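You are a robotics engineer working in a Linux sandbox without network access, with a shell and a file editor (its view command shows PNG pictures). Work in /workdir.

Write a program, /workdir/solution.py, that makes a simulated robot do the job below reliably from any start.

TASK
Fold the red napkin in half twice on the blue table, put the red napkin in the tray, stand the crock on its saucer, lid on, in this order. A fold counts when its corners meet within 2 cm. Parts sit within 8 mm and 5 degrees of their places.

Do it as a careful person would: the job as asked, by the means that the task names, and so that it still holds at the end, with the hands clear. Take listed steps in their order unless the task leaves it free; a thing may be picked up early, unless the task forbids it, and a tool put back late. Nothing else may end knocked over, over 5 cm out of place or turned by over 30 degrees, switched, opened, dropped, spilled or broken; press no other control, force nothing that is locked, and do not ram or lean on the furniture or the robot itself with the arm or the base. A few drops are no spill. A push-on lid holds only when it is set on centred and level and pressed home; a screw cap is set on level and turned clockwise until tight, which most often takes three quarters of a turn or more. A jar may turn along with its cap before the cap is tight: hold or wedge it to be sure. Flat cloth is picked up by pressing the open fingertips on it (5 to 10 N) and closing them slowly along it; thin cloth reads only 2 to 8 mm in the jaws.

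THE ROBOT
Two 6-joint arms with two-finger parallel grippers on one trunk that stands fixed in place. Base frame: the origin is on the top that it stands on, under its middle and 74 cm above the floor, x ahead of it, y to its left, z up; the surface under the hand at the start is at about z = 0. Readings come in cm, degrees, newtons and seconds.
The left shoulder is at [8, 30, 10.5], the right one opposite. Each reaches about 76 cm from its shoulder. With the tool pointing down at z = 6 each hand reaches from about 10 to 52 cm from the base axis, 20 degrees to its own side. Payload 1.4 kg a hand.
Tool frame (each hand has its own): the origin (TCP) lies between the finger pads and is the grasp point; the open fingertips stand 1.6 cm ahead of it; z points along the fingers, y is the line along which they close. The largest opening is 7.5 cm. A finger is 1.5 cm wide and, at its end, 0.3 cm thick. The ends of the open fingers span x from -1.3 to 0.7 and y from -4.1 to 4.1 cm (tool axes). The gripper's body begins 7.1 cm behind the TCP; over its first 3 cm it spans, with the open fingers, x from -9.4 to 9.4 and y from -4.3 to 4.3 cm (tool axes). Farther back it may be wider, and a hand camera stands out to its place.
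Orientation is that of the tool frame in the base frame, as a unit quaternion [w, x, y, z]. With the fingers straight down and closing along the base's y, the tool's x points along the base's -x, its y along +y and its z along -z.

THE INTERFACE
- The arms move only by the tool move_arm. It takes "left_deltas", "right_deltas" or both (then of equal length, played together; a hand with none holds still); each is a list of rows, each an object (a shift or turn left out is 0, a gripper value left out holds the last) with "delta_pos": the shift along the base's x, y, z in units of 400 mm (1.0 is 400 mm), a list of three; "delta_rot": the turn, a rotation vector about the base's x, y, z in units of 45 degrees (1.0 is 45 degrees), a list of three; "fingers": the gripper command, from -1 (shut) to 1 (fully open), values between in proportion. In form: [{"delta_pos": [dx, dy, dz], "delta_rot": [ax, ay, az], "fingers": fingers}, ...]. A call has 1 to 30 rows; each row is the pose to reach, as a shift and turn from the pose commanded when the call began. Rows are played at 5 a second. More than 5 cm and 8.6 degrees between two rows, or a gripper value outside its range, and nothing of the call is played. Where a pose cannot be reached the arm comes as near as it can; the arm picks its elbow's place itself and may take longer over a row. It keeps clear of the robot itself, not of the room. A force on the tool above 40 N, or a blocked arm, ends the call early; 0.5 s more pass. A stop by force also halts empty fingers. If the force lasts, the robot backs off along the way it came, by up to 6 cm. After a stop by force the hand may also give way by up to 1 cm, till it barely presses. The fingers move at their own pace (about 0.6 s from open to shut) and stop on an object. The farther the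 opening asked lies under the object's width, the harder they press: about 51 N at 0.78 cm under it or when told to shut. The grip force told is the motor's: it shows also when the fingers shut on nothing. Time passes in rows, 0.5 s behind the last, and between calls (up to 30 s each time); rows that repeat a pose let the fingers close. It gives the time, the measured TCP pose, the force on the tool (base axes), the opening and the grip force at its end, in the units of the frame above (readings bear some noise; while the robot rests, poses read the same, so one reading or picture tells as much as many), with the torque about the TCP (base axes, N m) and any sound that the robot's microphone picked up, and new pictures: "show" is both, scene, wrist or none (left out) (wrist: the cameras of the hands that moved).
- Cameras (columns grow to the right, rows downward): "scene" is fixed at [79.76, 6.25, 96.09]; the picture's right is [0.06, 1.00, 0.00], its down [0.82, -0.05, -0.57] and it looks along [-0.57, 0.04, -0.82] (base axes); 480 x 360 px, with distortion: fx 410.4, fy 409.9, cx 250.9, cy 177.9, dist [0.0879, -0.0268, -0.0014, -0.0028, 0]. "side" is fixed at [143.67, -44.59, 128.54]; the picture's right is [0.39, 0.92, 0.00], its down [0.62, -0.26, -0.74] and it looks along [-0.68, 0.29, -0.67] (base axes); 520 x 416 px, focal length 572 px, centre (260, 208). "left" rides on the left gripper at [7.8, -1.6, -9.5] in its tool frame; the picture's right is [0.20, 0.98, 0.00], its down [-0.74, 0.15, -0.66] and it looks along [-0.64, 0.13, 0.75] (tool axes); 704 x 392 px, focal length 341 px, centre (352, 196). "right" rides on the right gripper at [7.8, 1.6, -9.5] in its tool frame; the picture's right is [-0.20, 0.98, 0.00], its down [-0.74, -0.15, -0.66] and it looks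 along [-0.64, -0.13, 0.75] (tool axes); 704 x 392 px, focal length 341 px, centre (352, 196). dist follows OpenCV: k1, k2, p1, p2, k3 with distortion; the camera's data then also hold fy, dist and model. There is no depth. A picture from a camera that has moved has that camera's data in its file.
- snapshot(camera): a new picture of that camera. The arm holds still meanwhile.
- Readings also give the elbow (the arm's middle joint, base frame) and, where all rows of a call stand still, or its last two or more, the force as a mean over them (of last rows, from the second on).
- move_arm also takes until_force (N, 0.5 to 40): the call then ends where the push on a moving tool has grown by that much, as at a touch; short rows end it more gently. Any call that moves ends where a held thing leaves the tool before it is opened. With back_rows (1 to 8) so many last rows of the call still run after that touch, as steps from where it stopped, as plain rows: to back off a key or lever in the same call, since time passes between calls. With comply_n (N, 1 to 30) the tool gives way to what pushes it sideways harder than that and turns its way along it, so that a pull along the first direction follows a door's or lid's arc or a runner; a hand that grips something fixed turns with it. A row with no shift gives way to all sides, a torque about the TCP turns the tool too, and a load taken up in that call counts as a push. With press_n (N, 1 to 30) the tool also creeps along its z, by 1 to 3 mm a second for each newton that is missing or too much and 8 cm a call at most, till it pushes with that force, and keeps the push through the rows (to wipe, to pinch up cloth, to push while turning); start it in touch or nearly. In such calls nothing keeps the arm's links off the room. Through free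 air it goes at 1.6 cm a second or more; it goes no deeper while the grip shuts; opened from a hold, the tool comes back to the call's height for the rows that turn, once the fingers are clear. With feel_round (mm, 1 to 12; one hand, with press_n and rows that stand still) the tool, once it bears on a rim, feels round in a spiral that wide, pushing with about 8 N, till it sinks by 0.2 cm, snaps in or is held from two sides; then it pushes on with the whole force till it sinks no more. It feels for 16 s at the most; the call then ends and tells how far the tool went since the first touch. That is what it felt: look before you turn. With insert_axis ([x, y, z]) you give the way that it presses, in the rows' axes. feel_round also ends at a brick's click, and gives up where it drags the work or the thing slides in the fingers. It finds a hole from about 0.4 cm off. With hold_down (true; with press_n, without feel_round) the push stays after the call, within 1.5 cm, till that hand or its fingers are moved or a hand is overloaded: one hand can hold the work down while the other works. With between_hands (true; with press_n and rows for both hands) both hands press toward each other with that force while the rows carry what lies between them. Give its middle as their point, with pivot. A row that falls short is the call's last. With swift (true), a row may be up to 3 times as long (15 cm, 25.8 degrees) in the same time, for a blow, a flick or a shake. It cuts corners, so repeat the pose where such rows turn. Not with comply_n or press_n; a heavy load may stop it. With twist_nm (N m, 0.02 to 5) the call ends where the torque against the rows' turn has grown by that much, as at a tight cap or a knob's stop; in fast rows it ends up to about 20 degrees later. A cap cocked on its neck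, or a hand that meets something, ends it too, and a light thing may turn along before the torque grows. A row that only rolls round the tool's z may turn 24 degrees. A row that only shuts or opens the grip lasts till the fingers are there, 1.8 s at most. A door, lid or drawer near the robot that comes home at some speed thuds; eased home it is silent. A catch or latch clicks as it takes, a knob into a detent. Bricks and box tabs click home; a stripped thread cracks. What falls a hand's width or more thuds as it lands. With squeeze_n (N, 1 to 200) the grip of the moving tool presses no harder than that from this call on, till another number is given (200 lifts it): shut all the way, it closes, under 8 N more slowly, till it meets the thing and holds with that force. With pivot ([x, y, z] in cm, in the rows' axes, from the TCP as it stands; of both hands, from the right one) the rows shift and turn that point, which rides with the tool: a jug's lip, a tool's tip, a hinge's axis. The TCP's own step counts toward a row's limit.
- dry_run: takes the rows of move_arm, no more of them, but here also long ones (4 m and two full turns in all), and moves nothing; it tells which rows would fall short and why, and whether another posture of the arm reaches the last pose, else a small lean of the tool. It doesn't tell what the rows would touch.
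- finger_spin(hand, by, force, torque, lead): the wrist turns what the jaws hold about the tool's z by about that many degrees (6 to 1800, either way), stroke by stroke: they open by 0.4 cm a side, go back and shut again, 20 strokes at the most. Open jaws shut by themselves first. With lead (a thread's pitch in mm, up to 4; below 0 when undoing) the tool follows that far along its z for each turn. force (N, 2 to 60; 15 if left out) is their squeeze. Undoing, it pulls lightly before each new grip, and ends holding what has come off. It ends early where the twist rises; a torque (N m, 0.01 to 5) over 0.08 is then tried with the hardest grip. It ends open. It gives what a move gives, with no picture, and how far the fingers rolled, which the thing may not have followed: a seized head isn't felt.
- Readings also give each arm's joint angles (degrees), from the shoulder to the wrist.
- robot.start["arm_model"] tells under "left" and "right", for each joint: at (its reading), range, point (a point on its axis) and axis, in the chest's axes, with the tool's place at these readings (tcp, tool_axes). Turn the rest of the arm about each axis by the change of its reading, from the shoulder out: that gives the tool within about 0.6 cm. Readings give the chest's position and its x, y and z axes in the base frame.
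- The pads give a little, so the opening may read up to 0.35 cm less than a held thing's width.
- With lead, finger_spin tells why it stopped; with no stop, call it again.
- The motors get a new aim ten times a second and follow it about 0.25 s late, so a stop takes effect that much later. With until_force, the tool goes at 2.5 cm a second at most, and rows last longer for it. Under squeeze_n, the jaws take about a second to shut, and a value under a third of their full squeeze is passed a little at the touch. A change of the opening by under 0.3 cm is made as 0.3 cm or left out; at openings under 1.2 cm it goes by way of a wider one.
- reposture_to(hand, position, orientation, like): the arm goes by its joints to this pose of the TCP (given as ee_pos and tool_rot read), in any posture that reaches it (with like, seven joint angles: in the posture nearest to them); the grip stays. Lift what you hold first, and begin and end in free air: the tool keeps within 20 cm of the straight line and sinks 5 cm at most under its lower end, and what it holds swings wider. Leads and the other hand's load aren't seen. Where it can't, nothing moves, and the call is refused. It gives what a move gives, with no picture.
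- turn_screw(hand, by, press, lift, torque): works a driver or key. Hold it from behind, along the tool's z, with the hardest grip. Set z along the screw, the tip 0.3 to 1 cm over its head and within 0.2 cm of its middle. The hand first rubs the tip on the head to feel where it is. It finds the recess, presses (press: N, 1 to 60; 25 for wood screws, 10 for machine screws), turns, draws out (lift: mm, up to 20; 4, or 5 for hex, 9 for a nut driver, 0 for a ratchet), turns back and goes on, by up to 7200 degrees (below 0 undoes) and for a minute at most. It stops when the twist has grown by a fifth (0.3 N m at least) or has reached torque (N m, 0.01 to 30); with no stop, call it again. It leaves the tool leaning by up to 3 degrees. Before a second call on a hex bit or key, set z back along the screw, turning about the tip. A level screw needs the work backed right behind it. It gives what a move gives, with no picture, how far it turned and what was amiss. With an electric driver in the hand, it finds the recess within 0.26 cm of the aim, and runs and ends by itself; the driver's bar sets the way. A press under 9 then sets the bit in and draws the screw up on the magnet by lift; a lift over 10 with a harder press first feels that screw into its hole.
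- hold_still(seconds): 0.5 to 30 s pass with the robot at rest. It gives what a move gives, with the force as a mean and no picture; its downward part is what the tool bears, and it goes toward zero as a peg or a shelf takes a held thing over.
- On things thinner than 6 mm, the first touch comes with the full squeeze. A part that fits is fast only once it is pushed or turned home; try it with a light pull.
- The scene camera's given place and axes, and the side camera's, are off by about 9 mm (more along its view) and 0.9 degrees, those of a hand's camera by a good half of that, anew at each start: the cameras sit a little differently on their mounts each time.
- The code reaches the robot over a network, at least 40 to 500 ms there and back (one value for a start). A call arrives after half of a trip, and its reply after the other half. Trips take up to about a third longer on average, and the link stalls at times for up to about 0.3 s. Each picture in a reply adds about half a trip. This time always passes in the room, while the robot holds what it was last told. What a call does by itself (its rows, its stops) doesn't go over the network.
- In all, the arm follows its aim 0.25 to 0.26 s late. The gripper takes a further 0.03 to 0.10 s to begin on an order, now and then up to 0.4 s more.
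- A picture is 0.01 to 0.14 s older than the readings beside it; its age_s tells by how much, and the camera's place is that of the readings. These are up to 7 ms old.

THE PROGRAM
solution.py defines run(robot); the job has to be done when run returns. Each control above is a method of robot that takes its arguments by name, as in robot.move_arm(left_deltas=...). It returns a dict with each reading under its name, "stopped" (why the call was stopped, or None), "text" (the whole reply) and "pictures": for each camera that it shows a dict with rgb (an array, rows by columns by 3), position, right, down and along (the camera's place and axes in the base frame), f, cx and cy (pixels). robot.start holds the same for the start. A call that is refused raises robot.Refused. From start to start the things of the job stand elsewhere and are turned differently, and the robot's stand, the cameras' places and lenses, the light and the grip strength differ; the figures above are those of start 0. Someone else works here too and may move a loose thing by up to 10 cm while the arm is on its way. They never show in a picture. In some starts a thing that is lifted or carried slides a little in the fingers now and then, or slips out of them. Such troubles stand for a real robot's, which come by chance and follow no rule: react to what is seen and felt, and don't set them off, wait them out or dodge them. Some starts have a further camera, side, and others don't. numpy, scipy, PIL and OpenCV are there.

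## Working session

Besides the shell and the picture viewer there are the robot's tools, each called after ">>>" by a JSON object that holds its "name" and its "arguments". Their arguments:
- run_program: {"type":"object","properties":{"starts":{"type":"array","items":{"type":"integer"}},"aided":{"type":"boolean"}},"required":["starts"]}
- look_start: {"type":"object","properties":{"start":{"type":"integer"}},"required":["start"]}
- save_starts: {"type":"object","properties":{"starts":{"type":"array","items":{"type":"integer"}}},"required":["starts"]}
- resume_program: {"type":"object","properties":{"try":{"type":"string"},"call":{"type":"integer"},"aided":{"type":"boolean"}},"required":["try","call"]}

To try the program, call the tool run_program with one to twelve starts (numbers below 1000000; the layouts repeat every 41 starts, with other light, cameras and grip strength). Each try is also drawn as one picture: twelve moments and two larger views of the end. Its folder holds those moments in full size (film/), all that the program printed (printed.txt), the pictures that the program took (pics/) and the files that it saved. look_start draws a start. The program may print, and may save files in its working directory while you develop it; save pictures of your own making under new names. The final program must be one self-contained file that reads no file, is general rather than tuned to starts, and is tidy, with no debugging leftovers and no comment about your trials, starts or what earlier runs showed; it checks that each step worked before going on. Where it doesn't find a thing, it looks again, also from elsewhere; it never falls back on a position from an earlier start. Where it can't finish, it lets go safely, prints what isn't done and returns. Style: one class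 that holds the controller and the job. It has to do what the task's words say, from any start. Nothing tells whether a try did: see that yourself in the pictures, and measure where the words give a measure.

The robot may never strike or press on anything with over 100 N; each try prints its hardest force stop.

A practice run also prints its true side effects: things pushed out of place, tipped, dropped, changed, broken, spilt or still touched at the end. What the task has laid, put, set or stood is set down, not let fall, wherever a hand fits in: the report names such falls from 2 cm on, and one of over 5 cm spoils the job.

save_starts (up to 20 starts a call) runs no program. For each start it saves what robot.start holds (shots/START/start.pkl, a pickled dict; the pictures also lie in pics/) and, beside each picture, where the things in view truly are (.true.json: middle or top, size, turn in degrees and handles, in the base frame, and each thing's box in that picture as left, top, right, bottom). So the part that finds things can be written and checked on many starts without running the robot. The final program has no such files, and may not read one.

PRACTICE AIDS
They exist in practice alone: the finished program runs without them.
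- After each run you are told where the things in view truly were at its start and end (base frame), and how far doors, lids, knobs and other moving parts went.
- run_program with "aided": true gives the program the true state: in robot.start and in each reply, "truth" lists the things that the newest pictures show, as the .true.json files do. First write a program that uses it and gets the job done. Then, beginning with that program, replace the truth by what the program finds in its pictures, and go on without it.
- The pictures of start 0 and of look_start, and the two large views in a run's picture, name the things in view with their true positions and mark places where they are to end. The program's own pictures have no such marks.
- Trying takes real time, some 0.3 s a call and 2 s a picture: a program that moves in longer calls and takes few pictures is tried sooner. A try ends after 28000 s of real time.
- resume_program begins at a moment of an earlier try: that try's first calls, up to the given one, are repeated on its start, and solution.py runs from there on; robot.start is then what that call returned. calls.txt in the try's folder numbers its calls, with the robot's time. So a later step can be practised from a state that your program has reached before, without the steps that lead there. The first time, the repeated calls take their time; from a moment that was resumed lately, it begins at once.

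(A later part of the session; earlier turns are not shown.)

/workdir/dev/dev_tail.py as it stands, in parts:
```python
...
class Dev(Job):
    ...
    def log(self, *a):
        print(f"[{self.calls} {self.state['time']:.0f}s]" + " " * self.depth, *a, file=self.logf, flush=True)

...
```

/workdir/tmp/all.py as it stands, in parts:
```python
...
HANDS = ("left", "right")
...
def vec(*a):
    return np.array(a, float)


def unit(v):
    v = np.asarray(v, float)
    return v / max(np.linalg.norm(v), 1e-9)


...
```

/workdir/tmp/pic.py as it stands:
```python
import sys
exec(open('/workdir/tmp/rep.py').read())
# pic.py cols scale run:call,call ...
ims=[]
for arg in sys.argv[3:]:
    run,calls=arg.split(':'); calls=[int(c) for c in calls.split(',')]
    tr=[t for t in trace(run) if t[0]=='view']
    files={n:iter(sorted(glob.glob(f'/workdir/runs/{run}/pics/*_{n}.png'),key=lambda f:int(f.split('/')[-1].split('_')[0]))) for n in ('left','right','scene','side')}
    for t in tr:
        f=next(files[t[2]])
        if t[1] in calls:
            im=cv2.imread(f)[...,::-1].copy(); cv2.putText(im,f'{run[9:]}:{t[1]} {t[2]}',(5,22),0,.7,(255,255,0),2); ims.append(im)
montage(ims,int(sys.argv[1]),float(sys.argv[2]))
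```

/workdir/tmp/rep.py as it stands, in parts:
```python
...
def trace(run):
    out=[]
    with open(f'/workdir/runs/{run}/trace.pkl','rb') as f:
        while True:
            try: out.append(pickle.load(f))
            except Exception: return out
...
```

View /workdir/tmp/m.png

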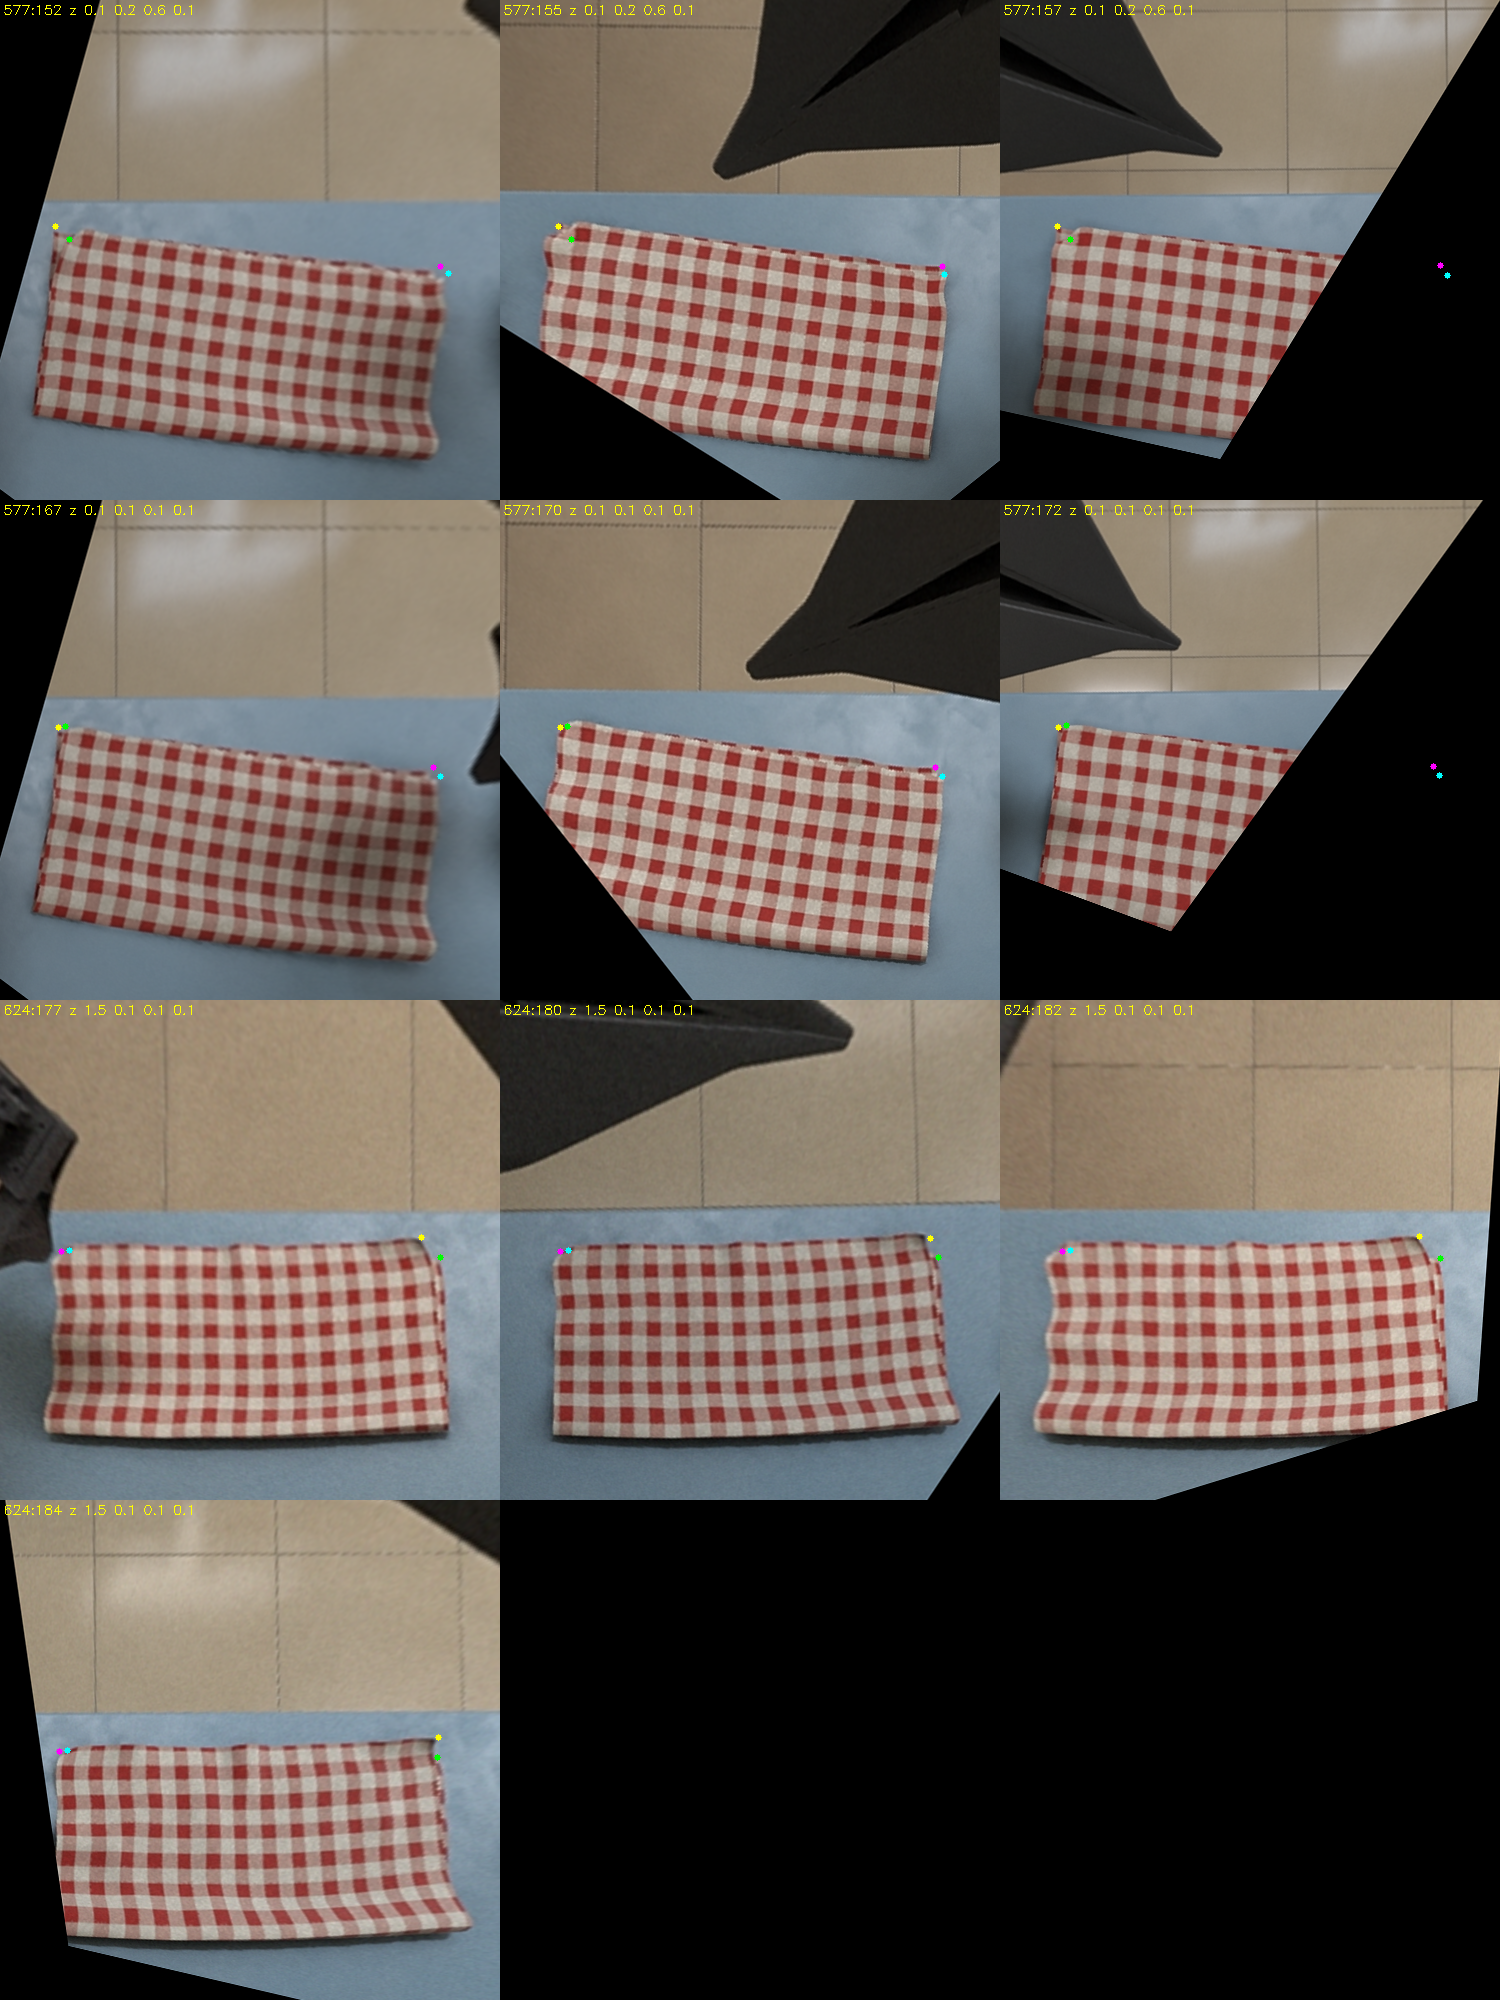

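```bash
cd /workdir; cat tmp/rep.py; cat > tmp/f1.py <<'E'
import sys,re
exec(open('/workdir/tmp/rep.py').read())
np.set_printoptions(precision=1,suppress=True,linewidth=220,floatmode='fixed',sign=' ')
R=sys.argv[1]; want=int(sys.argv[2])
for d in sorted(glob.glob(f'/workdir/runs/{R}_*')):
    run=d.split('/')[-1]; L=open(d+'/log.txt').read().split('\n'); T=trace(run)
    C={}
    for t in T:
        if t[0]=='move':
            for x in t[3].get('truth') or []:
                if x['name']=='red napkin': C[t[1]]=np.array(x['own_corners'])
        if t[0]=='view' and 'red napkin' in t[7]: C[t[1]]=np.array(t[7]['red napkin']['own_corners'])
    at=lambda n:C[max(k for k in C if k<=n)]
    num=lambda l:int(l[1:].split()[0])
    for i,l in enumerate(L):
        if f' OVER {want}' not in l: continue
        var=[x for x in L[:i] if 'variant' in x][-1].split('variant')[1]
        i0=max(k for k in range(i) if '> fold_' in L[k]); C0=at(num(L[i0]))
        ends=np.array(eval(l.split('ends')[1].split('true')[0]))
        tips={h:np.array(eval(v)) for h,v in eval('{'+l.split('{')[1].split('}')[0]+'}').items()}
        w=eval(l.split(' w ')[1])
        rel=[x for x in L[i:] if 'RELEASE' in x]
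        if not rel: continue
        rt={h:np.array(eval(v)) for h,v in eval('{'+rel[0].split('{')[1].split('}')[0]+'}').items()}
        lies=[num(x) for x in L[i:] if 'PAIRS lies' in x][:2]
        pins={h:[x for x in L[:i] if f'pinch {h}' in x][-1] for h in tips}
        aim={h:np.array(eval('['+pins[h].split(' [')[1].split(']')[0]+']')) for h in tips}
        lat=unit(ends[0]-ends[1]); way=vec(lat[1],-lat[0])
        if way@(ends.mean(0)-np.mean([t[:2] for t in tips.values()],0))<0: way=-way
        o=np.argsort(C0[:,:2]@way); C1,Ch,Ca,Cb=at(num(l)+1),at(num(rel[0])),at(lies[0]),at(lies[1])
        if want==2:
            tops=sorted(o[:2],key=lambda k:-C0[k,:2]@lat); bots=sorted(o[2:],key=lambda k:-C0[k,:2]@lat)
            for n,h in enumerate(HANDS):
                B=np.array([way,lat*(1,-1)[n]]); f=lambda v:B@v[:2]; t,b=tops[n],bots[n]
                print(run[9:],var[:9],h[0],'w',w[n],'aim-c',f(aim[h]-C0[t,:2]),'tip-c',f(tips[h]-C0[t]),'| bot0-end',f(C0[b,:2]-ends[n]),'drift',f(Ch[b]-C0[b]),'| rel-bot',f(rt[h]-Ch[b]),'flap %.1f'%np.linalg.norm(Ch[t]-rt[h]),'top-rel',f(Ca[t]-rt[h]),'z%.1f'%Ca[t,2],'iron t',f(Cb[t]-Ca[t]),'b',f(Cb[b]-Ca[b]),'E',f(Cb[t]-Cb[b]),'%.1f'%(Cb[t,2]-Cb[b,2]))
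        else:
            h=list(tips)[0]; B=np.array([way,lat]); f=lambda v:B@v[:2]
            print(run[9:],var[:9],h[0],'w',w,'ends len %.1f'%np.linalg.norm(ends[0]-ends[1]),'rel-endmid',f(rt[h][:2]-ends.mean(0)),'tip-endmid',f(tips[h][:2]-ends.mean(0)))
            for t in o[:2]: print('    top',t,'c-aim',f(C0[t,:2]-aim[h]),'z',C0[t,2],'held c-rel',f(Ch[t]-rt[h]),'z',Ch[t,2],'lies c-rel',f(Ca[t]-rt[h]),'z',Ca[t,2],'ironed',f(Cb[t]-rt[h]),'z',Cb[t,2])
            for t in o[2:]: print('    bot',t,'c-end',f(C0[t,:2]-ends[0]),'z',C0[t,2],'drift',f(Ch[t]-C0[t]),'lies c-rel',f(Ca[t]-rt[h]),'z',Ca[t,2],'ironed',f(Cb[t]-rt[h]),'z',Cb[t,2])
E
python3 tmp/f1.py 017 2 | sed 's/\[ /[/g; s/  */ /g'; python3 tmp/f1.py 017 1| sed 's/\[ /[/g; s/  */ /g'
```

```text
import json,glob,pickle,sys,os
open('/workdir/tmp/all.py','w').write(''.join(open(_f).read() for _f in sorted(glob.glob('/workdir/dev/p[0-9]*.py')))); exec(compile(open('/workdir/tmp/all.py').read(),'/workdir/tmp/all.py','exec'))
np.set_printoptions(precision=2,suppress=True,linewidth=200)
NAMES = {"saucer": "saucer", "lid": "crock lid", "crock": "soup crock", "tray": "tray", "napkin": "red napkin"}
def things(s):
    T={}
    for f in glob.glob(f'/workdir/shots/{s}/pics/*.true.json') or glob.glob(f'/workdir/shots/{s%41}/pics/*.true.json'):
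        for t in json.load(open(f))['things']: T[t['name']]=t
    return T
class FakeRobot:
    def __init__(s,start): s.start=start
def trace(run):
    out=[]
    with open(f'/workdir/runs/{run}/trace.pkl','rb') as f:
        while True:
            try: out.append(pickle.load(f))
            except Exception: return out
def replay(run,calls=None,fresh=False):
    """job, views as they were (or with zero errors when fresh)"""
    tr=[t for t in trace(run) if t[0]=='view']; j=Job(FakeRobot(tr[0][4])); V=[]
    files={n:iter(sorted(glob.glob(f'/workdir/runs/{run}/pics/*_{n}.png'),key=lambda f:int(f.split('/')[-1].split('_')[0]))) for n in ('left','right','scene','side')}
    for _,call,name,pic,state,errors,places,truth in tr:
        f=next(files[name])
        if calls is not None and call not in calls: continue
        j.state=state
        if not fresh: j.errors=errors; j.places=places
        v=j.view(name,dict(pic,rgb=cv2.imread(f)[...,::-1].copy())); v['call']=call; v['truth']=truth; v['places']=places; V.append(v)
    return j,V
def montage(ims,cols,scale=1,out='/workdir/tmp/m.png'):
    ims=[cv2.resize(i,None,fx=scale,fy=scale,interpolation=cv2.INTER_AREA if scale<1 else cv2.INTER_CUBIC) for i in ims]
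    H=max(i.shape[0] for i in ims);W=max(i.shape[1] for i in ims); M=np.zeros((-(-len(ims)//cols)*H,cols*W,3),np.uint8)
    for k,i in enumerate(ims): M[k//cols*H:k//cols*H+i.shape[0],k%cols*W:k%cols*W+i.shape[1]]=i if i.ndim==3 else i[...,None]
    cv2.imwrite(out,M[...,::-1])
492 1 0.9 3 l w 0.24 aim-c [0.6 0.1] tip-c [0.7 -0.1] | bot0-end [-0.5 -0.4] drift [-0.4 0.4] | rel-bot [-1.8 -1.4] flap 1.3 top-rel [2.6 -2.8] z1.1 iron t [0.6 0.2] b [-0.2 -0.2] E [0.4 -0.7] 0.6
492 1 0.9 3 r w 0.16 aim-c [0.8 -0.9] tip-c [1.2 -1.8] | bot0-end [-0.6 0.2] drift [-0.8 -0.1] | rel-bot [-1.2 -2.0] flap 0.2 top-rel [4.3 4.4] z1.5 iron t [1.1 -0.6] b [0.9 -0.9] E [0.2 -0.7] 1.0
577 1 2.3 0 l w 0.23 aim-c [0.7 0.2] tip-c [1.4 -0.3] | bot0-end [-0.2 0.3] drift [-0.6 -0.1] | rel-bot [-3.3 -1.9] flap 1.2 top-rel [2.5 0.6] z0.2 iron t [0.9 0.4] b [-0.3 -0.2] E [0.2 -0.6] 0.0
577 1 2.3 0 r w 0.15 aim-c [0.8 -0.6] tip-c [1.3 -1.6] | bot0-end [0.3 -0.6] drift [-1.1 0.5] | rel-bot [-3.4 -1.2] flap 2.1 top-rel [2.7 1.6] z0.6 iron t [-0.2 -0.2] b [-0.4 -0.5] E [-0.6 0.6] 0.0
624 0 2.3 3 l w 0.16 aim-c [0.5 -0.5] tip-c [0.8 -1.0] | bot0-end [-0.4 -0.5] drift [-0.4 -0.0] | rel-bot [-2.3 -1.4] flap 0.8 top-rel [1.8 1.9] z0.1 iron t [0.4 -0.5] b [0.1 -0.6] E [-0.1 0.6] 0.0
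624 0 2.3 3 r w 0.16 aim-c [1.0 -1.0] tip-c [1.5 -1.4] | bot0-end [0.1 -0.3] drift [-1.0 0.7] | rel-bot [-0.5 -2.4] flap 0.4 top-rel [1.1 0.5] z1.8 iron t [0.9 -0.0] b [0.5 -0.4] E [1.0 -1.5] 1.4
657 0 0.9 0 l w 0.16 aim-c [0.7 -0.2] tip-c [1.2 -0.7] | bot0-end [0.2 -0.7] drift [0.5 -0.6] | rel-bot [-4.7 -1.1] flap 1.5 top-rel [3.7 2.7] z0.4 iron t [1.3 -0.8] b [0.1 -0.6] E [-0.7 0.0] 0.1
657 0 0.9 0 r w 0.16 aim-c [0.3 -0.2] tip-c [0.2 -0.7] | bot0-end [-0.3 -0.2] drift [-0.7 0.7] | rel-bot [-3.1 -1.2] flap 0.5 top-rel [1.9 -0.5] z0.2 iron t [0.3 -0.2] b [0.2 -0.2] E [-1.2 -0.9] 0.1
708 1 0.9 0 l w 0.17 aim-c [-0.5 -0.7] tip-c [-0.3 -0.9] | bot0-end [0.2 -0.4] drift [-0.1 0.1] | rel-bot [-3.4 -1.2] flap 1.2 top-rel [1.7 1.6] z1.1 iron t [1.5 0.1] b [0.5 -0.6] E [-1.1 0.7] 0.4
708 1 0.9 0 r w 0.14 aim-c [0.9 -0.1] tip-c [1.0 -0.3] | bot0-end [-0.6 -0.3] drift [-1.8 0.4] | rel-bot [-0.4 -1.7] flap 1.3 top-rel [2.2 0.5] z0.8 iron t [0.7 -0.6] b [0.5 -0.5] E [1.8 -1.3] -0.6
801 1 2.3 0 l w 0.17 aim-c [0.7 -0.8] tip-c [1.1 -1.4] | bot0-end [0.2 -0.7] drift [-1.4 0.2] | rel-bot [-2.6 -1.6] flap 0.1 top-rel [3.0 1.2] z0.7 iron t [-0.4 -0.5] b [-0.5 -0.6] E [0.5 -0.3] 0.6
801 1 2.3 0 r w 0.2 aim-c [-0.2 1.1] tip-c [0.6 0.3] | bot0-end [-0.5 -0.0] drift [-0.3 -0.0] | rel-bot [-3.5 -2.2] flap 2.0 top-rel [3.0 1.6] z0.5 iron t [0.5 -0.4] b [0.1 -0.5] E [-0.3 -0.5] 0.1
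827 1 0.9 0 l w 0.13 aim-c [0.8 -0.3] tip-c [0.4 -0.9] | bot0-end [-0.2 -0.3] drift [-2.0 0.1] | rel-bot [-2.3 -1.4] flap 1.5 top-rel [2.2 0.8] z0.6 iron t [-0.2 -0.3] b [-0.5 -0.4] E [-0.0 -0.7] 0.5
827 1 0.9 0 r w 0.19 aim-c [0.9 -1.2] tip-c [1.4 -1.5] | bot0-end [0.1 0.4] drift [-1.1 -0.4] | rel-bot [-3.4 -1.8] flap 2.0 top-rel [2.2 2.3] z0.2 iron t [0.9 -0.8] b [0.6 -1.0] E [-2.0 0.4] 0.0
888 0 0.9 3 l w 0.19 aim-c [0.8 0.3] tip-c [1.4 -0.5] | bot0-end [0.2 -0.4] drift [-0.7 -0.1] | rel-bot [-3.7 -1.2] flap 1.0 top-rel [2.2 -1.5] z0.3 iron t [-0.2 -0.3] b [-0.3 -0.5] E [-1.6 -1.1] 0.2
888 0 0.9 3 r w 0.17 aim-c [0.8 -1.0] tip-c [1.4 -1.7] | bot0-end [-0.8 -0.3] drift [-0.8 0.6] | rel-bot [-2.2 -1.3] flap 0.5 top-rel [3.7 3.3] z1.3 iron t [0.6 -0.7] b [0.3 -1.1] E [-0.3 0.4] 0.2
888 1 0.9 0 l w 0.17 aim-c [1.2 -0.7] tip-c [1.7 -1.4] | bot0-end [-0.0 -0.5] drift [-0.4 0.6] | rel-bot [-2.5 -1.2] flap 0.6 top-rel [2.0 0.2] z1.9 iron t [0.3 0.2] b [-0.4 -0.4] E [0.2 -0.2] 0.6
888 1 0.9 0 r w 0.19 aim-c [0.5 0.1] tip-c [1.0 -0.8] | bot0-end [-1.0 -0.2] drift [-0.2 -0.2] | rel-bot [-2.0 -1.5] flap 0.9 top-rel [1.3 1.2] z1.2 iron t [0.9 -0.8] b [0.1 -0.8] E [-0.6 -0.9] 0.2
931 1 2.3 3 l w 0.17 aim-c [0.2 -0.6] tip-c [0.5 -1.4] | bot0-end [0.1 0.1] drift [-0.8 -1.0] | rel-bot [-3.9 -1.8] flap 2.5 top-rel [2.9 2.5] z0.6 iron t [-0.1 -0.3] b [-0.5 -0.5] E [-0.7 0.9] 0.3
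931 1 2.3 3 r w 0.14 aim-c [1.1 -0.8] tip-c [1.5 -1.2] | bot0-end [-0.2 -0.8] drift [-2.2 1.3] | rel-bot [-1.1 -1.3] flap 0.4 top-rel [3.0 0.8] z0.4 iron t [0.0 -0.6] b [-0.4 -0.4] E [2.2 -0.9] 0.0
979 0 2.3 0 l w 0.21 aim-c [0.2 0.5] tip-c [0.5 -0.1] | bot0-end [-0.3 -0.4] drift [-0.7 -0.6] | rel-bot [-2.8 -0.9] flap 1.0 top-rel [2.5 -0.6] z0.2 iron t [-0.7 -0.6] b [-0.5 -0.4] E [-0.6 -1.4] -0.2
979 0 2.3 0 r w 0.15 aim-c [1.5 -0.8] tip-c [1.9 -1.2] | bot0-end [-0.4 -0.5] drift [-0.1 0.9] | rel-bot [-3.4 -1.6] flap 0.6 top-rel [2.0 0.8] z1.7 iron t [0.7 0.8] b [-0.2 -0.5] E [-0.6 0.3] 1.3
492 1 0.9 3 l w [0.3] ends len 16.4 rel-endmid [-4.5 0.2] tip-endmid [-30.2 0.8]
 top 2 c-aim [-0.2 7.7] z 0.1 held c-rel [-1.9 5.6] z 0.5 lies c-rel [1.5 5.6] z 0.9 ironed [0.7 6.4] z 0.9
 top 3 c-aim [0.6 8.0] z 0.7 held c-rel [-1.7 6.0] z 4.6 lies c-rel [2.8 7.5] z 0.7 ironed [1.6 8.3] z 1.0
 bot 0 c-end [-0.4 -0.9] z 1.1 drift [-1.6 -0.3] lies c-rel [2.8 7.1] z 0.3 ironed [1.9 7.7] z 0.3
 bot 1 c-end [0.2 -1.2] z 0.1 drift [-1.6 -0.3] lies c-rel [3.2 6.6] z 0.1 ironed [2.3 7.2] z 0.1
577 1 2.3 0 l w [0.38] ends len 15.9 rel-endmid [-4.2 0.2] tip-endmid [-29.6 0.1]
 top 0 c-aim [-1.3 7.6] z 0.1 held c-rel [-3.3 6.2] z 4.5 lies c-rel [3.6 7.9] z 1.0 ironed [3.1 7.2] z 0.8
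 top 1 c-aim [-0.7 7.8] z 0.1 held c-rel [-2.7 6.3] z 4.7 lies c-rel [3.8 7.6] z 1.0 ironed [3.2 7.4] z 0.7
 bot 3 c-end [-0.8 0.0] z 0.1 drift [-0.9 -0.1] lies c-rel [2.6 7.7] z 0.1 ironed [2.0 7.2] z 0.1
 bot 2 c-end [-0.2 -0.6] z 0.1 drift [-0.8 -0.2] lies c-rel [3.2 7.1] z 0.1 ironed [2.6 6.5] z 0.1
657 0 0.9 0 r w [0.35] ends len 15.3 rel-endmid [-4.7 -0.0] tip-endmid [-29.2 1.2]
 top 1 c-aim [-0.6 7.7] z 0.1 held c-rel [-1.1 5.9] z 3.5 lies c-rel [3.2 6.4] z 1.1 ironed [2.8 7.1] z 0.7
 top 0 c-aim [-0.6 7.0] z 0.2 held c-rel [-0.7 6.4] z 3.3 lies c-rel [3.8 6.6] z 1.2 ironed [3.2 7.1] z 0.6
 bot 3 c-end [-1.2 -0.9] z 0.2 drift [-0.8 -0.1] lies c-rel [2.7 6.7] z 0.2 ironed [1.8 6.9] z 0.2
 bot 2 c-end [-0.4 0.3] z 0.1 drift [-0.7 -0.2] lies c-rel [3.6 7.8] z 0.1 ironed [2.9 8.2] z 0.1
708 1 0.9 0 l w [0.22] ends len 16.7 rel-endmid [-4.1 -0.1] tip-endmid [-29.2 1.5]
 top 3 c-aim [-0.7 7.2] z 0.8 held c-rel [0.2 3.7] z 4.3 lies c-rel [0.4 4.8] z 4.2 ironed [-1.5 5.1] z 2.3
 top 2 c-aim [0.1 8.2] z 0.4 held c-rel [0.3 6.0] z 3.2 lies c-rel [1.2 6.3] z 2.5 ironed [-0.1 7.0] z 2.0
 bot 0 c-end [-0.9 0.4] z 0.2 drift [-0.7 0.0] lies c-rel [2.5 8.9] z 0.2 ironed [1.5 9.2] z 0.1
 bot 1 c-end [0.4 -1.4] z 0.8 drift [-0.7 0.1] lies c-rel [3.8 7.2] z 0.8 ironed [2.8 7.5] z 0.9
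827 1 0.9 0 l w [0.16] ends len 16.2 rel-endmid [-2.3 0.3] tip-endmid [-29.8 1.6]
 top 3 c-aim [-0.3 7.6] z 0.1 held c-rel [-14.1 10.7] z 0.5 lies c-rel [-14.1 10.7] z 0.8 ironed [-15.0 10.7] z 0.8
 top 0 c-aim [0.4 7.5] z 0.6 held c-rel [-2.0 5.1] z 4.5 lies c-rel [0.8 4.8] z 2.4 ironed [0.4 6.4] z 0.3
 bot 2 c-end [0.1 0.3] z 0.1 drift [0.1 0.2] lies c-rel [2.6 8.3] z 0.1 ironed [1.8 9.5] z 0.1
 bot 1 c-end [0.2 -1.8] z 0.1 drift [0.2 0.2] lies c-rel [2.7 6.4] z 0.1 ironed [2.1 7.7] z 0.1
888 1 0.9 0 l w [0.42] ends len 15.8 rel-endmid [-4.4 -0.1] tip-endmid [-29.4 1.1]
 top 3 c-aim [-0.4 7.7] z 0.5 held c-rel [-2.5 5.8] z 4.0 lies c-rel [2.0 6.3] z 3.1 ironed [2.4 7.9] z 1.8
 top 0 c-aim [-0.2 7.9] z 1.1 held c-rel [-1.4 6.3] z 5.2 lies c-rel [3.3 7.4] z 1.9 ironed [3.0 8.2] z 0.9
 bot 1 c-end [-1.2 -0.7] z 0.8 drift [-0.7 -0.3] lies c-rel [2.7 7.1] z 0.5 ironed [2.9 8.0] z 0.4
 bot 2 c-end [-0.2 -0.2] z 0.6 drift [-0.6 -0.3] lies c-rel [3.5 7.5] z 0.6 ironed [2.9 8.1] z 0.3
931 1 2.3 3 r w [0.22] ends len 15.5 rel-endmid [-4.7 -0.3] tip-endmid [-29.9 0.8]
 top 1 c-aim [-0.7 5.8] z 0.1 held c-rel [0.3 3.1] z 4.8 lies c-rel [2.7 5.1] z 1.6 ironed [1.9 4.4] z 1.5
 top 0 c-aim [0.2 7.9] z 0.1 held c-rel [0.1 5.4] z 6.8 lies c-rel [5.1 7.3] z 1.1 ironed [4.4 6.7] z 1.0
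 bot 2 c-end [-1.3 0.4] z 0.1 drift [-1.0 0.1] lies c-rel [2.4 8.7] z 0.1 ironed [1.6 8.0] z 0.1
 bot 3 c-end [-0.4 -0.3] z 0.4 drift [-1.2 0.0] lies c-rel [3.1 8.0] z 0.4 ironed [2.2 7.3] z 0.4
```

```bash
cd /workdir; cat tmp/lay.py; cat tmp/mock.py; cat tmp/ed.py
```

```text
import sys; sys.argv=sys.argv[:1]+sys.argv[1:]
src=open('/workdir/tmp/mock.py').read().split("if __name__")[0]; exec(src)
ims=[]
for s in range(40):
    r=MockRobot(); j=Mock(r); fake_places(j,s); mv=j.plan_zone()
    S=190;k=S/130; px=lambda p:tuple(np.round([S/2-(p[1])*k,S*0.55-(p[0])*k]).astype(int).tolist())
    im=np.full((125,S,3),30,np.uint8)
    xy=plane(MAP_ORIGIN,MAP_STEP,MAP_SHAPE,0)[...,:2]; c=j.clearance(xy)
    for p,t,cc in zip(xy.reshape(-1,2),j.top.ravel(),c.ravel()):
        u,v=px(p)
        if 0<=u<S and 0<=v<125: im[v,u]=(200,200,200) if cc<0 else (60,90,140) if t else (30,30,30)
    for n,col in (('lid',(255,160,0)),('crock',(255,60,0))): cv2.circle(im,px(j.places[n]),int(SIZES[n][0]*k),col,-1)
    B=np.array([px(j.at(u,v,0,'left')) for u,v in ((15.7,15.7),(-15.7,15.7),(-15.7,-15.7),(15.7,-15.7))]); cv2.polylines(im,[B],True,(0,255,0))
    cv2.circle(im,px(j.places['napkin']),3,(255,0,0),-1)
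    cv2.putText(im,f"{s} e{xy[...,0][j.top>0].max():.0f} {','.join(mv)}",(2,11),0,.4,(255,255,255)); im[:,0]=0; ims.append(im)
montage(ims,8)
"""Kinematic dry run of the whole job on the layouts' true places."""
exec(open('/workdir/tmp/rep.py').read())
import traceback, time
def fake_places(j,s):
    T=things(s)
    for n in RIMS: j.places[n]=vec(*T[NAMES[n]]['centre'][:2],0)
    j.places['tray']=vec(*T['tray']['centre'][:2],T['tray']['yaw'],-0.5)
    j.places['napkin']=vec(*T['red napkin']['centre'][:2],0)
    t=([v for k,v in T.items() if 'table' in k]+[dict(top=[T['tray']['centre'][0]-18.5,T['tray']['centre'][1]-35],yaw=90)])[0]; xy=plane(MAP_ORIGIN,MAP_STEP,MAP_SHAPE,0)[...,:2]
    c=t.get('centre') or t.get('top'); loc=np.abs((xy-c[:2])@turn(UP,t['yaw'])[:2,:2]); j.top=((loc[...,0]<69.5)&(loc[...,1]<37)).astype(np.uint8); j.inside=cv2.distanceTransform(j.top, cv2.DIST_L2, 3) * MAP_STEP - 1
class MockRobot:
    class Refused(Exception): pass
    def __init__(s):
        st=pickle.load(open('/workdir/shots/0/start.pkl','rb')); s.start={k:v for k,v in st.items() if k!='pictures'}; s.st=dict(s.start); s.notes=[]; s.stage=''; s.t=0; s.thick=0.2
    def reposture_to(s,**kw): return s.st
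    def move_arm(s,swift=False,**kw):
        st=dict(s.st,stopped=None,text=''); n=0; tracks={}
        for h in HANDS:
            p0,R0=vec(*s.st[h+'_ee_pos']),from_quat(s.st[h+'_tool_rot']); rows=kw.get(h+'_deltas'); tracks[h]=[joints(h,p0,R0)]
            if not rows: continue
            pp,RR=p0,R0; n=len(rows); tracks[h]=[]
            for r in rows:
                p=p0+40*vec(*r['delta_pos']); R=Rotation.from_rotvec(45*vec(*r['delta_rot']),degrees=True).as_matrix()@R0
                k=3 if swift else 1
                if np.linalg.norm(p-pp)>5*k or np.linalg.norm(rotvec(R@RR.T))>8.6*k: s.notes.append((s.stage,'ROW',h,np.linalg.norm(p-pp).round(1),np.linalg.norm(rotvec(R@RR.T)).round(1)))
                assert -1<=r['fingers']<=1
                pp,RR=p,R; q=joints(h,p,R); tracks[h].append(q)
                if slack(q)<-1: s.notes.append((s.stage,'limit',h,np.round(q).tolist()))
                if gap(body(h,q)[7:],np.vstack([body(h,q)[:2],[*BASE[h],4,5]]))<-0.3 or gap(body(h,q)[2:],POLE)<3: s.notes.append((s.stage,'self',h))
            st[h+'_ee_pos']=p.tolist(); st[h+'_tool_rot']=to_quat(R); w=(r['fingers']+1)*3.75
            st[h+'_width']=w if w>0 else (s.st[h+'_width'] if s.st[h+'_width']<0.1 or s.st[h+'_width']==s.thick else (s.thick if p[2]<3 or s.thick>0.3 and p[2]<12 else 0))
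        g=min(gap(body('left',tracks['left'][min(i,len(tracks['left'])-1)]),body('right',tracks['right'][min(i,len(tracks['right'])-1)])) for i in range(n))
        if g<3: s.notes.append((s.stage,'gap',round(g,1)))
        if g<3 and os.environ.get('V'):
            for i in range(n):
                q=[tracks[h][min(i,len(tracks[h])-1)] for h in HANDS]; a,b=body('left',q[0]),body('right',q[1]); D=np.linalg.norm(a[:,None,:3]-b[None,:,:3],axis=2)-a[:,None,3]-b[None,:,3]
                if D.min()==g: print(s.stage,i,n,round(g,1),np.unravel_index(D.argmin(),D.shape),a[-1,:3].round(),b[-1,:3].round(),np.round(q[0]),np.round(q[1]))
        s.t+=0.2*n+0.9; s.st=st; return st
def poly(P):
    P=np.array(P)[:,:2]; pts=plane(P.mean(0)-40,CELL,(CELLS,CELLS),0)[...,:2]; m=np.zeros((CELLS,CELLS),np.uint8)
    cv2.fillPoly(m,[np.round((P-pts[0,0])/CELL).astype(np.int32)[:,::-1]],1); return shape_of(pts,m)
class Mock(Job):
    def look(s,name): return None
    def command(s,hand,p,R):
        try: return super().command(hand,p,R)
        except Unfinished:
            raise Unfinished(f"reach {hand} {p} r {np.linalg.norm(p[:2]-BASE[hand]):.0f} az {heading(p[:2]-BASE[hand]):.0f} y {R[:,1]} z {R[:,2]}")
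    def drawn(s,before,ends): return ends
    def survey(s): s.swing(REST)
    def locate(s,name,hand):
        s.visit({hand:s.lookout(hand,outline(name,s.places[name])[::4],0.0)},0.0); return s.places[name]
    def rect(s,c,a,b,R=None):
        R=s.axes if R is None else R
        return [c+R@vec(u*a/2,v*b/2,0) for u,v in ((1,1),(-1,1),(-1,-1),(1,-1))]
    def map_napkin(s,hands,guess,matters=None,sharp=0):
        hand=min(hands,key=lambda h: np.linalg.norm(guess.mean(0)[:2]-BASE[h])); s.visit({hand:s.lookout(hand,guess,0.0)},0.0)
        F=s.far; k=s.script.pop(0)
        if k=='heap':
            if np.linalg.norm(s.places['napkin'][:2]-BASE[s.near])>57: s.script.insert(0,'heap'); P=ring(s.places['napkin'],8); s.places['napkin']=s.middle; return poly(P)
            return poly(ring(s.places['napkin'],8)*1+np.random.default_rng(0).normal(0,.3,(48,3)))
        if k=='drag': return poly([s.at(-4,-20,0,F),s.at(6,0,0,F),s.at(1,10,0,F),s.at(-8,0,0,F)])
        if k=='tri': return poly([s.at(-13,-18,0,F),s.at(8,0,0,F),s.at(-13,18,0,F)])
        if k=='near': return poly(s.rect(s.at(-1,0,0,F),24,31))
        if k=='messy': return poly(s.rect(s.at(-1,0,0,F),28,31))
        if k=='skew': return poly(s.rect(s.at(1,0,0,F),28,28))
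        if k=='flat': return poly(s.rect(s.middle,31,31))
        if k=='half': return poly(s.rect(s.at(7,0,0,F),15.4,31))
        if k=='quarter': return poly(s.rect(guess.mean(0),15.4,15.4))
        if k=='tray': return poly(s.rect(vec(*s.places['tray'][:2],0),15.4,15.4,turn(UP,s.places['tray'][2])))
    def stretch(s,middle,turns,span):
        span=36 if s.script[0]=='tri' else 29
        s.carry({h:[(middle+s.axes[:,1]*side*(span+2)/2,turns[h])] for h,side in zip(HANDS,(1,-1))}); return span
    def watch(s,*a): return []
    def move(s,name,goal,base=None):
        s.robot.thick={'crock':0.45,'lid':2.2}[name]; s.robot.notes.append((name,s.plan_move(name,goal)))
        r=super().move(name,goal,base); s.robot.thick=0.2; return r
    def both(s,grip):
        r=super().both(grip)
        if r is None: s.robot.notes.append((s.robot.stage,'NOGRIP'))
        return r
    def leeway(s,poses):
        try: return super().leeway(poses)
        except Unfinished: raise Unfinished('leeway '+' '.join(f"{h} {p} x {R[:,0]} z {R[:,2]}" for h,p,R in poses if s.posture(h,p,R) is None))
    def smooth(s,box,ks):
        s.n=0; super().smooth(box,ks)
        if s.n<len(ks): s.robot.notes.append((s.robot.stage,'NOSTROKE',len(ks)-s.n))
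    def stroke(s,grips,ways): s.n+=len(grips); super().stroke(grips,ways)
    def let_go(s,hands,opening=4.0):
        if opening==3.0: s.robot.notes.append((s.robot.stage[:6]+str(len(hands)),'lean',[round(math.degrees(math.acos(min(1,-s.pose(h)[1][2,2])))) for h in hands]))
        super().let_go(hands,opening)
def staged(name):
    inner=getattr(Mock,name)
    def call(s,*a,**k):
        old,s.robot.stage=s.robot.stage,name
        r=inner(s,*a,**k); s.robot.stage=old; return r
    setattr(Mock,name,call)
for n in ('spread','open_out','draw_out','lay_out','fold_once','fold_again','to_tray','stack','make_way','map_napkin','locate','lift_heap','take','take_side','smooth','carry_over'): staged(n)
measure=lambda views,name,place: np.array(place)
if __name__=='__main__':
  for s in map(int,sys.argv[1:]):
    r=MockRobot(); j=Mock(r); t0=time.time()
    try: fake_places(j,s)
    except Exception as e: print(s,'no shot'); continue
    j.script=['heap','drag','tri','near','near','messy','flat','half','half','quarter','quarter','tray']; err=''; room=0
    try:
        j.prepare()
        sq=np.array([j.at(u,v,0,'left')[:2] for u in np.linspace(-15.6,15.6,17) for v in np.linspace(-15.6,15.6,17)]); room=j.clearance(sq).min()
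        box,grips=j.spread(); j.smooth(box,FAR); j.ROUTE=os.environ.get('R','hang'); j.to_tray(j.fold_again(j.fold_once(box,grips))); j.stack('crock','saucer',WELL); j.stack('lid','crock',SEAT); j.swing(REST)
    except Unfinished as e: err='UNFINISHED '+r.stage+' '+str(e)+' '+' < '.join(f.name for f in traceback.extract_tb(e.__traceback__)[::-1] if f.name!='call')
    notes=[]
    for n in r.notes:
        if n[:2] not in [m[:2] for m in notes]: notes.append(n)
    print(s,j.middle[:2],round(heading(j.axes[:,0])),j.near[0],f'room {room:.1f} t {r.t:.0f} cpu {time.time()-t0:.0f}',err,' '.join(' '.join(map(str,n)).replace("'",'')+';' for n in notes),flush=True)
def edit(p, pairs):
    p='/workdir/'+p; s=open(p).read()
    for a,b in pairs:
        assert s.count(a)==1,(p,a,s.count(a))
        s=s.replace(a,b)
    open(p,'w').write(s)
def between(p,a,b,new):
    p='/workdir/'+p; s=open(p).read(); i=s.index(a); k=s.index(b,i) if b else len(s)
    open(p,'w').write(s[:i]+new+s[k:])
```

```bash
cd /workdir; rm -f tmp/m.png; time python3 tmp/lay.py
```

```text
real	0m47.088s
user	0m47.004s
sys	0m0.232s
```

View /workdir/tmp/m.png

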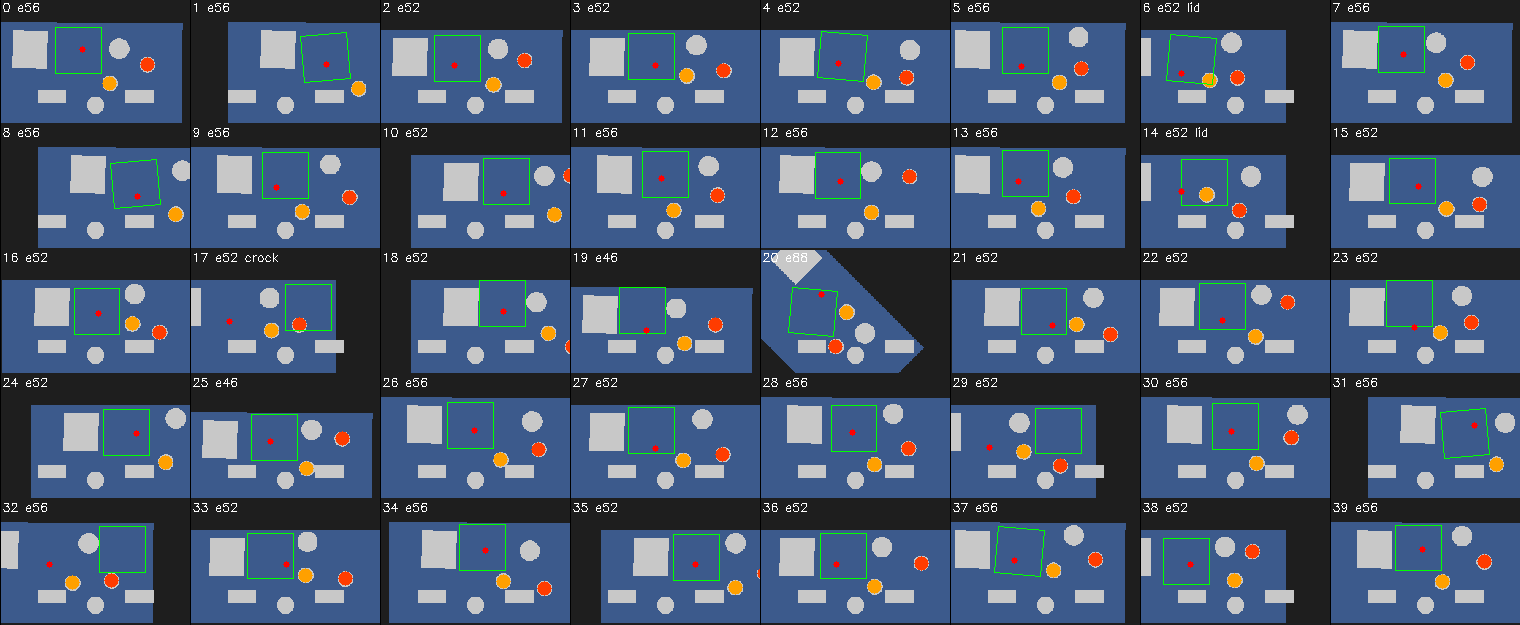

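```bash
cd /workdir; grep -h "drawn" runs/017_start{708,931,624}/log.txt | cut -c1-150 | head -24; cat tmp/pin4.py | head -30; cat tmp/mx.py; cat tmp/mockall.sh; grep -n "cannot be reached" -B12 runs/017_start657/log.txt | cut -c1-170 | head -30
```

```text
[225 425s]  > drawn view [[53.3, 16.4], [54.6, -14.2]]
[226 425s]  < drawn [[52.0, 16.3], [53.1, -14.7]]
[227 428s]  > drawn view [[53.3, 16.4], [54.6, -14.2]]
[228 428s]  < drawn [[52.9, 16.4], [54.2, -14.2]]
[270 502s]  > drawn view [[54.3, -13.4], [37.6, -14.4]]
[271 502s]  < drawn [[54.0, -12.5], [37.4, -13.1]]
[272 505s]  > drawn view [[54.3, -13.4], [37.6, -14.4]]
[273 505s]  < drawn [[54.0, -12.5], [37.3, -13.5]]
[161 266s]  > drawn view [[47.2, 9.1], [49.0, -21.6]]
[162 266s]  < drawn [[46.1, 8.1], [47.9, -22.6]]
[163 268s]  > drawn view [[47.2, 9.1], [49.0, -21.6]]
[164 268s]  < drawn [[46.2, 8.1], [48.0, -22.6]]
[205 330s]  > drawn view [[45.7, 9.0], [30.2, 8.2]]
[206 330s]  < drawn [[45.7, 7.5], [30.2, 6.5]]
[207 333s]  > drawn view [[45.7, 9.0], [30.2, 8.2]]
[208 333s]  < drawn [[45.6, 7.5], [30.1, 6.7]]
[146 238s]  > drawn view [[54.2, 14.5], [53.2, -16.4]]
[147 238s]  < drawn [[53.7, 14.5], [52.4, -16.9]]
[148 241s]  > drawn view [[54.2, 14.5], [53.2, -16.4]]
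[149 241s]  < drawn [[53.8, 14.5], [52.4, -16.9]]
import sys,re,glob,json
exec(open('/workdir/tmp/rep.py').read())
rows=[]
for d in sorted(glob.glob(f'/workdir/runs/{sys.argv[1]}_start*')):
    T=trace(d.split('/')[-1]); tr=[t for t in T if t[0]=='view'][0][-1]
    Z=[t[2] for t in T if t[0]=='zone'][0]
    xs=plane(MAP_ORIGIN,MAP_STEP,MAP_SHAPE,0)[...,0][Z['top']>0]
    edge=tr['blue table']['top'][0]+36.5 if 'blue table' in tr else None
    M={t[1]:t for t in T if t[0]=='move'}
    print(d.split('/')[-1],'edge',edge,'seen',xs.max(),'zone',Z['middle'][:2].round(1),round(heading(Z['axes'][:,0])))
    for l in open(d+'/log.txt'):
        m=re.match(r'\[(\d+) .*pinch (\w+) (\[.*?\]) at \[(.*?)\] op ([\d.]+) y (\[.*?\]) z (\[.*?\]) w ([\d.]+)',l)
        if m:
            c,h=int(m[1]),m[2]; p=np.array(eval(m[3])); at=np.array(m[4].split(),float); y=np.array(eval(m[6])); z=np.array(eval(m[7]))
            rad=unit(p-BASE[h]); F=M[c-2][3][h+'_force'][2]
            rows.append((d.split('start')[-1],c,h[0],float(m[5]),round(np.linalg.norm(p-BASE[h])),round(math.degrees(math.asin(z[:2]@rad))),round(abs(y[:2]@rad),1),round(edge-p[0],1),at[2],F,float(m[8])))
print('run call hand op reach lean y.rad edge z F w')
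for r in rows:
    if r[-1]<0.12 and r[3]!=6.5: print(*r)
ok=[r for r in rows if r[3]!=6.5]
print(len(ok),sum(r[-1]>0.11 for r in ok))
for lo,hi in ((0,30),(30,40),(40,48),(48,53),(53,70)):
    s=[r for r in ok if lo<=r[4]<hi and r[7]>3.5]; print(lo,hi,len(s),sum(r[-1]>0.11 for r in s),'F',np.round(np.percentile([r[9] for r in s],[10,50,90])) if s else '', 'z',np.round(np.percentile([r[8] for r in s],[10,50,90]),2) if s else '')
import sys
exec(open('/workdir/tmp/mock.py').read().split("if __name__")[0])
os.makedirs('/tmp/x_start'+sys.argv[2],exist_ok=True); os.chdir('/tmp/x_start'+sys.argv[2])
import time
Job0=Job; Job=Mock
exec(open('/workdir/dev/dev_tail.py').read()); exec(open('/workdir/dev/'+sys.argv[1]).read())
r=MockRobot(); Dev.note=lambda *a:None; Dev.report_places=lambda s:None
j=Dev(r); j.robot=r; fake_places(j,0); j.truth=things(0); j.truth['red napkin'].update(own_corners=[[0,0,0],[1,0,0],[1,1,0],[0,1,0]],lies_open=1,top_z=1)
j.script=sys.argv[3].split(',')
experiment(j); print(open('log.txt').read()[-int(sys.argv[4]):])
cd /workdir; (python3 tmp/mock.py $(seq 0 2 38) > tmp/ma.txt 2>&1 & sleep 1; python3 tmp/mock.py $(seq 1 2 39) > tmp/mb.txt 2>&1; wait); sort -n tmp/ma.txt tmp/mb.txt | sed 's/ lean / /g; s/  */ /g; s/, /,/g; s/crock (.*;//' | cut -c1-250
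120-[266 399s]      moved soup crock [39.9, -73.0, 7.5] [40.2, -73.1, 6.8] tilt 6
121-[268 400s]      moved soup crock [40.2, -73.1, 6.8] [40.2, -73.0, 4.2] tilt 6
122-[268 402s]   down right [ 36.22 -76.07   5.97] lag [-0.89  0.38 -1.68] F [6.5, -8.4, 0.2] w 0.62
123-[268 402s]   down [40.2, -73.0, 4.2] [0.3, 8.1] 6
124-[269 402s]      moved soup crock [40.2, -73.0, 4.2] [40.4, -72.9, 3.9] tilt 0
125-[269 402s]      ! move_arm ["right hand out of reach, approached as far as the arm can: row 1 (row 1: the arm can't take that pose from this posture; short by 0.0 cm 
126-[271 407s]  < move True
127-[273 409s]  locate crock right [ 40.29 -73.32   0.5 ] err [-0.11 -0.42] foot [0.6, 7.1] tilt 0
128-[273 409s] > stack lid crock 5.70
129-[275 410s]  locate crock right [ 40.29 -73.31   0.5 ] err [-0.11 -0.41] foot [0.6, 7.1] tilt 0
130-[277 412s]  locate lid right [ 11.13 -50.12  -0.  ] err [-0.07 -0.02] foot [0.0, 4.0] tilt 0
131-[277 412s]  > move lid [40.3, -73.3, 6.2] crock
132:[277 412s]   X move the lid cannot be reached
133:[277 412s]  X stack the lid cannot be reached
134:[277 412s] Unfinished('the lid cannot be reached')
```

```bash
cd /workdir; for s in 492 657 888 577; do grep -E "nap  |FOLD|TRAY" runs/017_start$s/log.txt | grep -B1 -E "FOLD|TRAY" | grep nap | sed 's/.*\]\] //' | cut -c1-12 | tr '\n' '|'; echo; done; rm -f tmp/m.png; python3 tmp/pic.py 3 0.75 017_start657:216,218,219,221,233,235,236,238,240 017_start888:360,363,365 2>&1 | tail -1
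```

```text
0.5 1.6 side|0.26 3.3 sid|0.25 3.7 sid|
0.5 1.4 side|0.26 2.6 sid|0.26 3.1 sid|
0.5 1.2 side|0.51 1.2 sid|0.26 1.8 sid|0.26 2.9 sid|
0.5 1.4 side|0.26 2.2 sid|0.22 4.0 sid|
```

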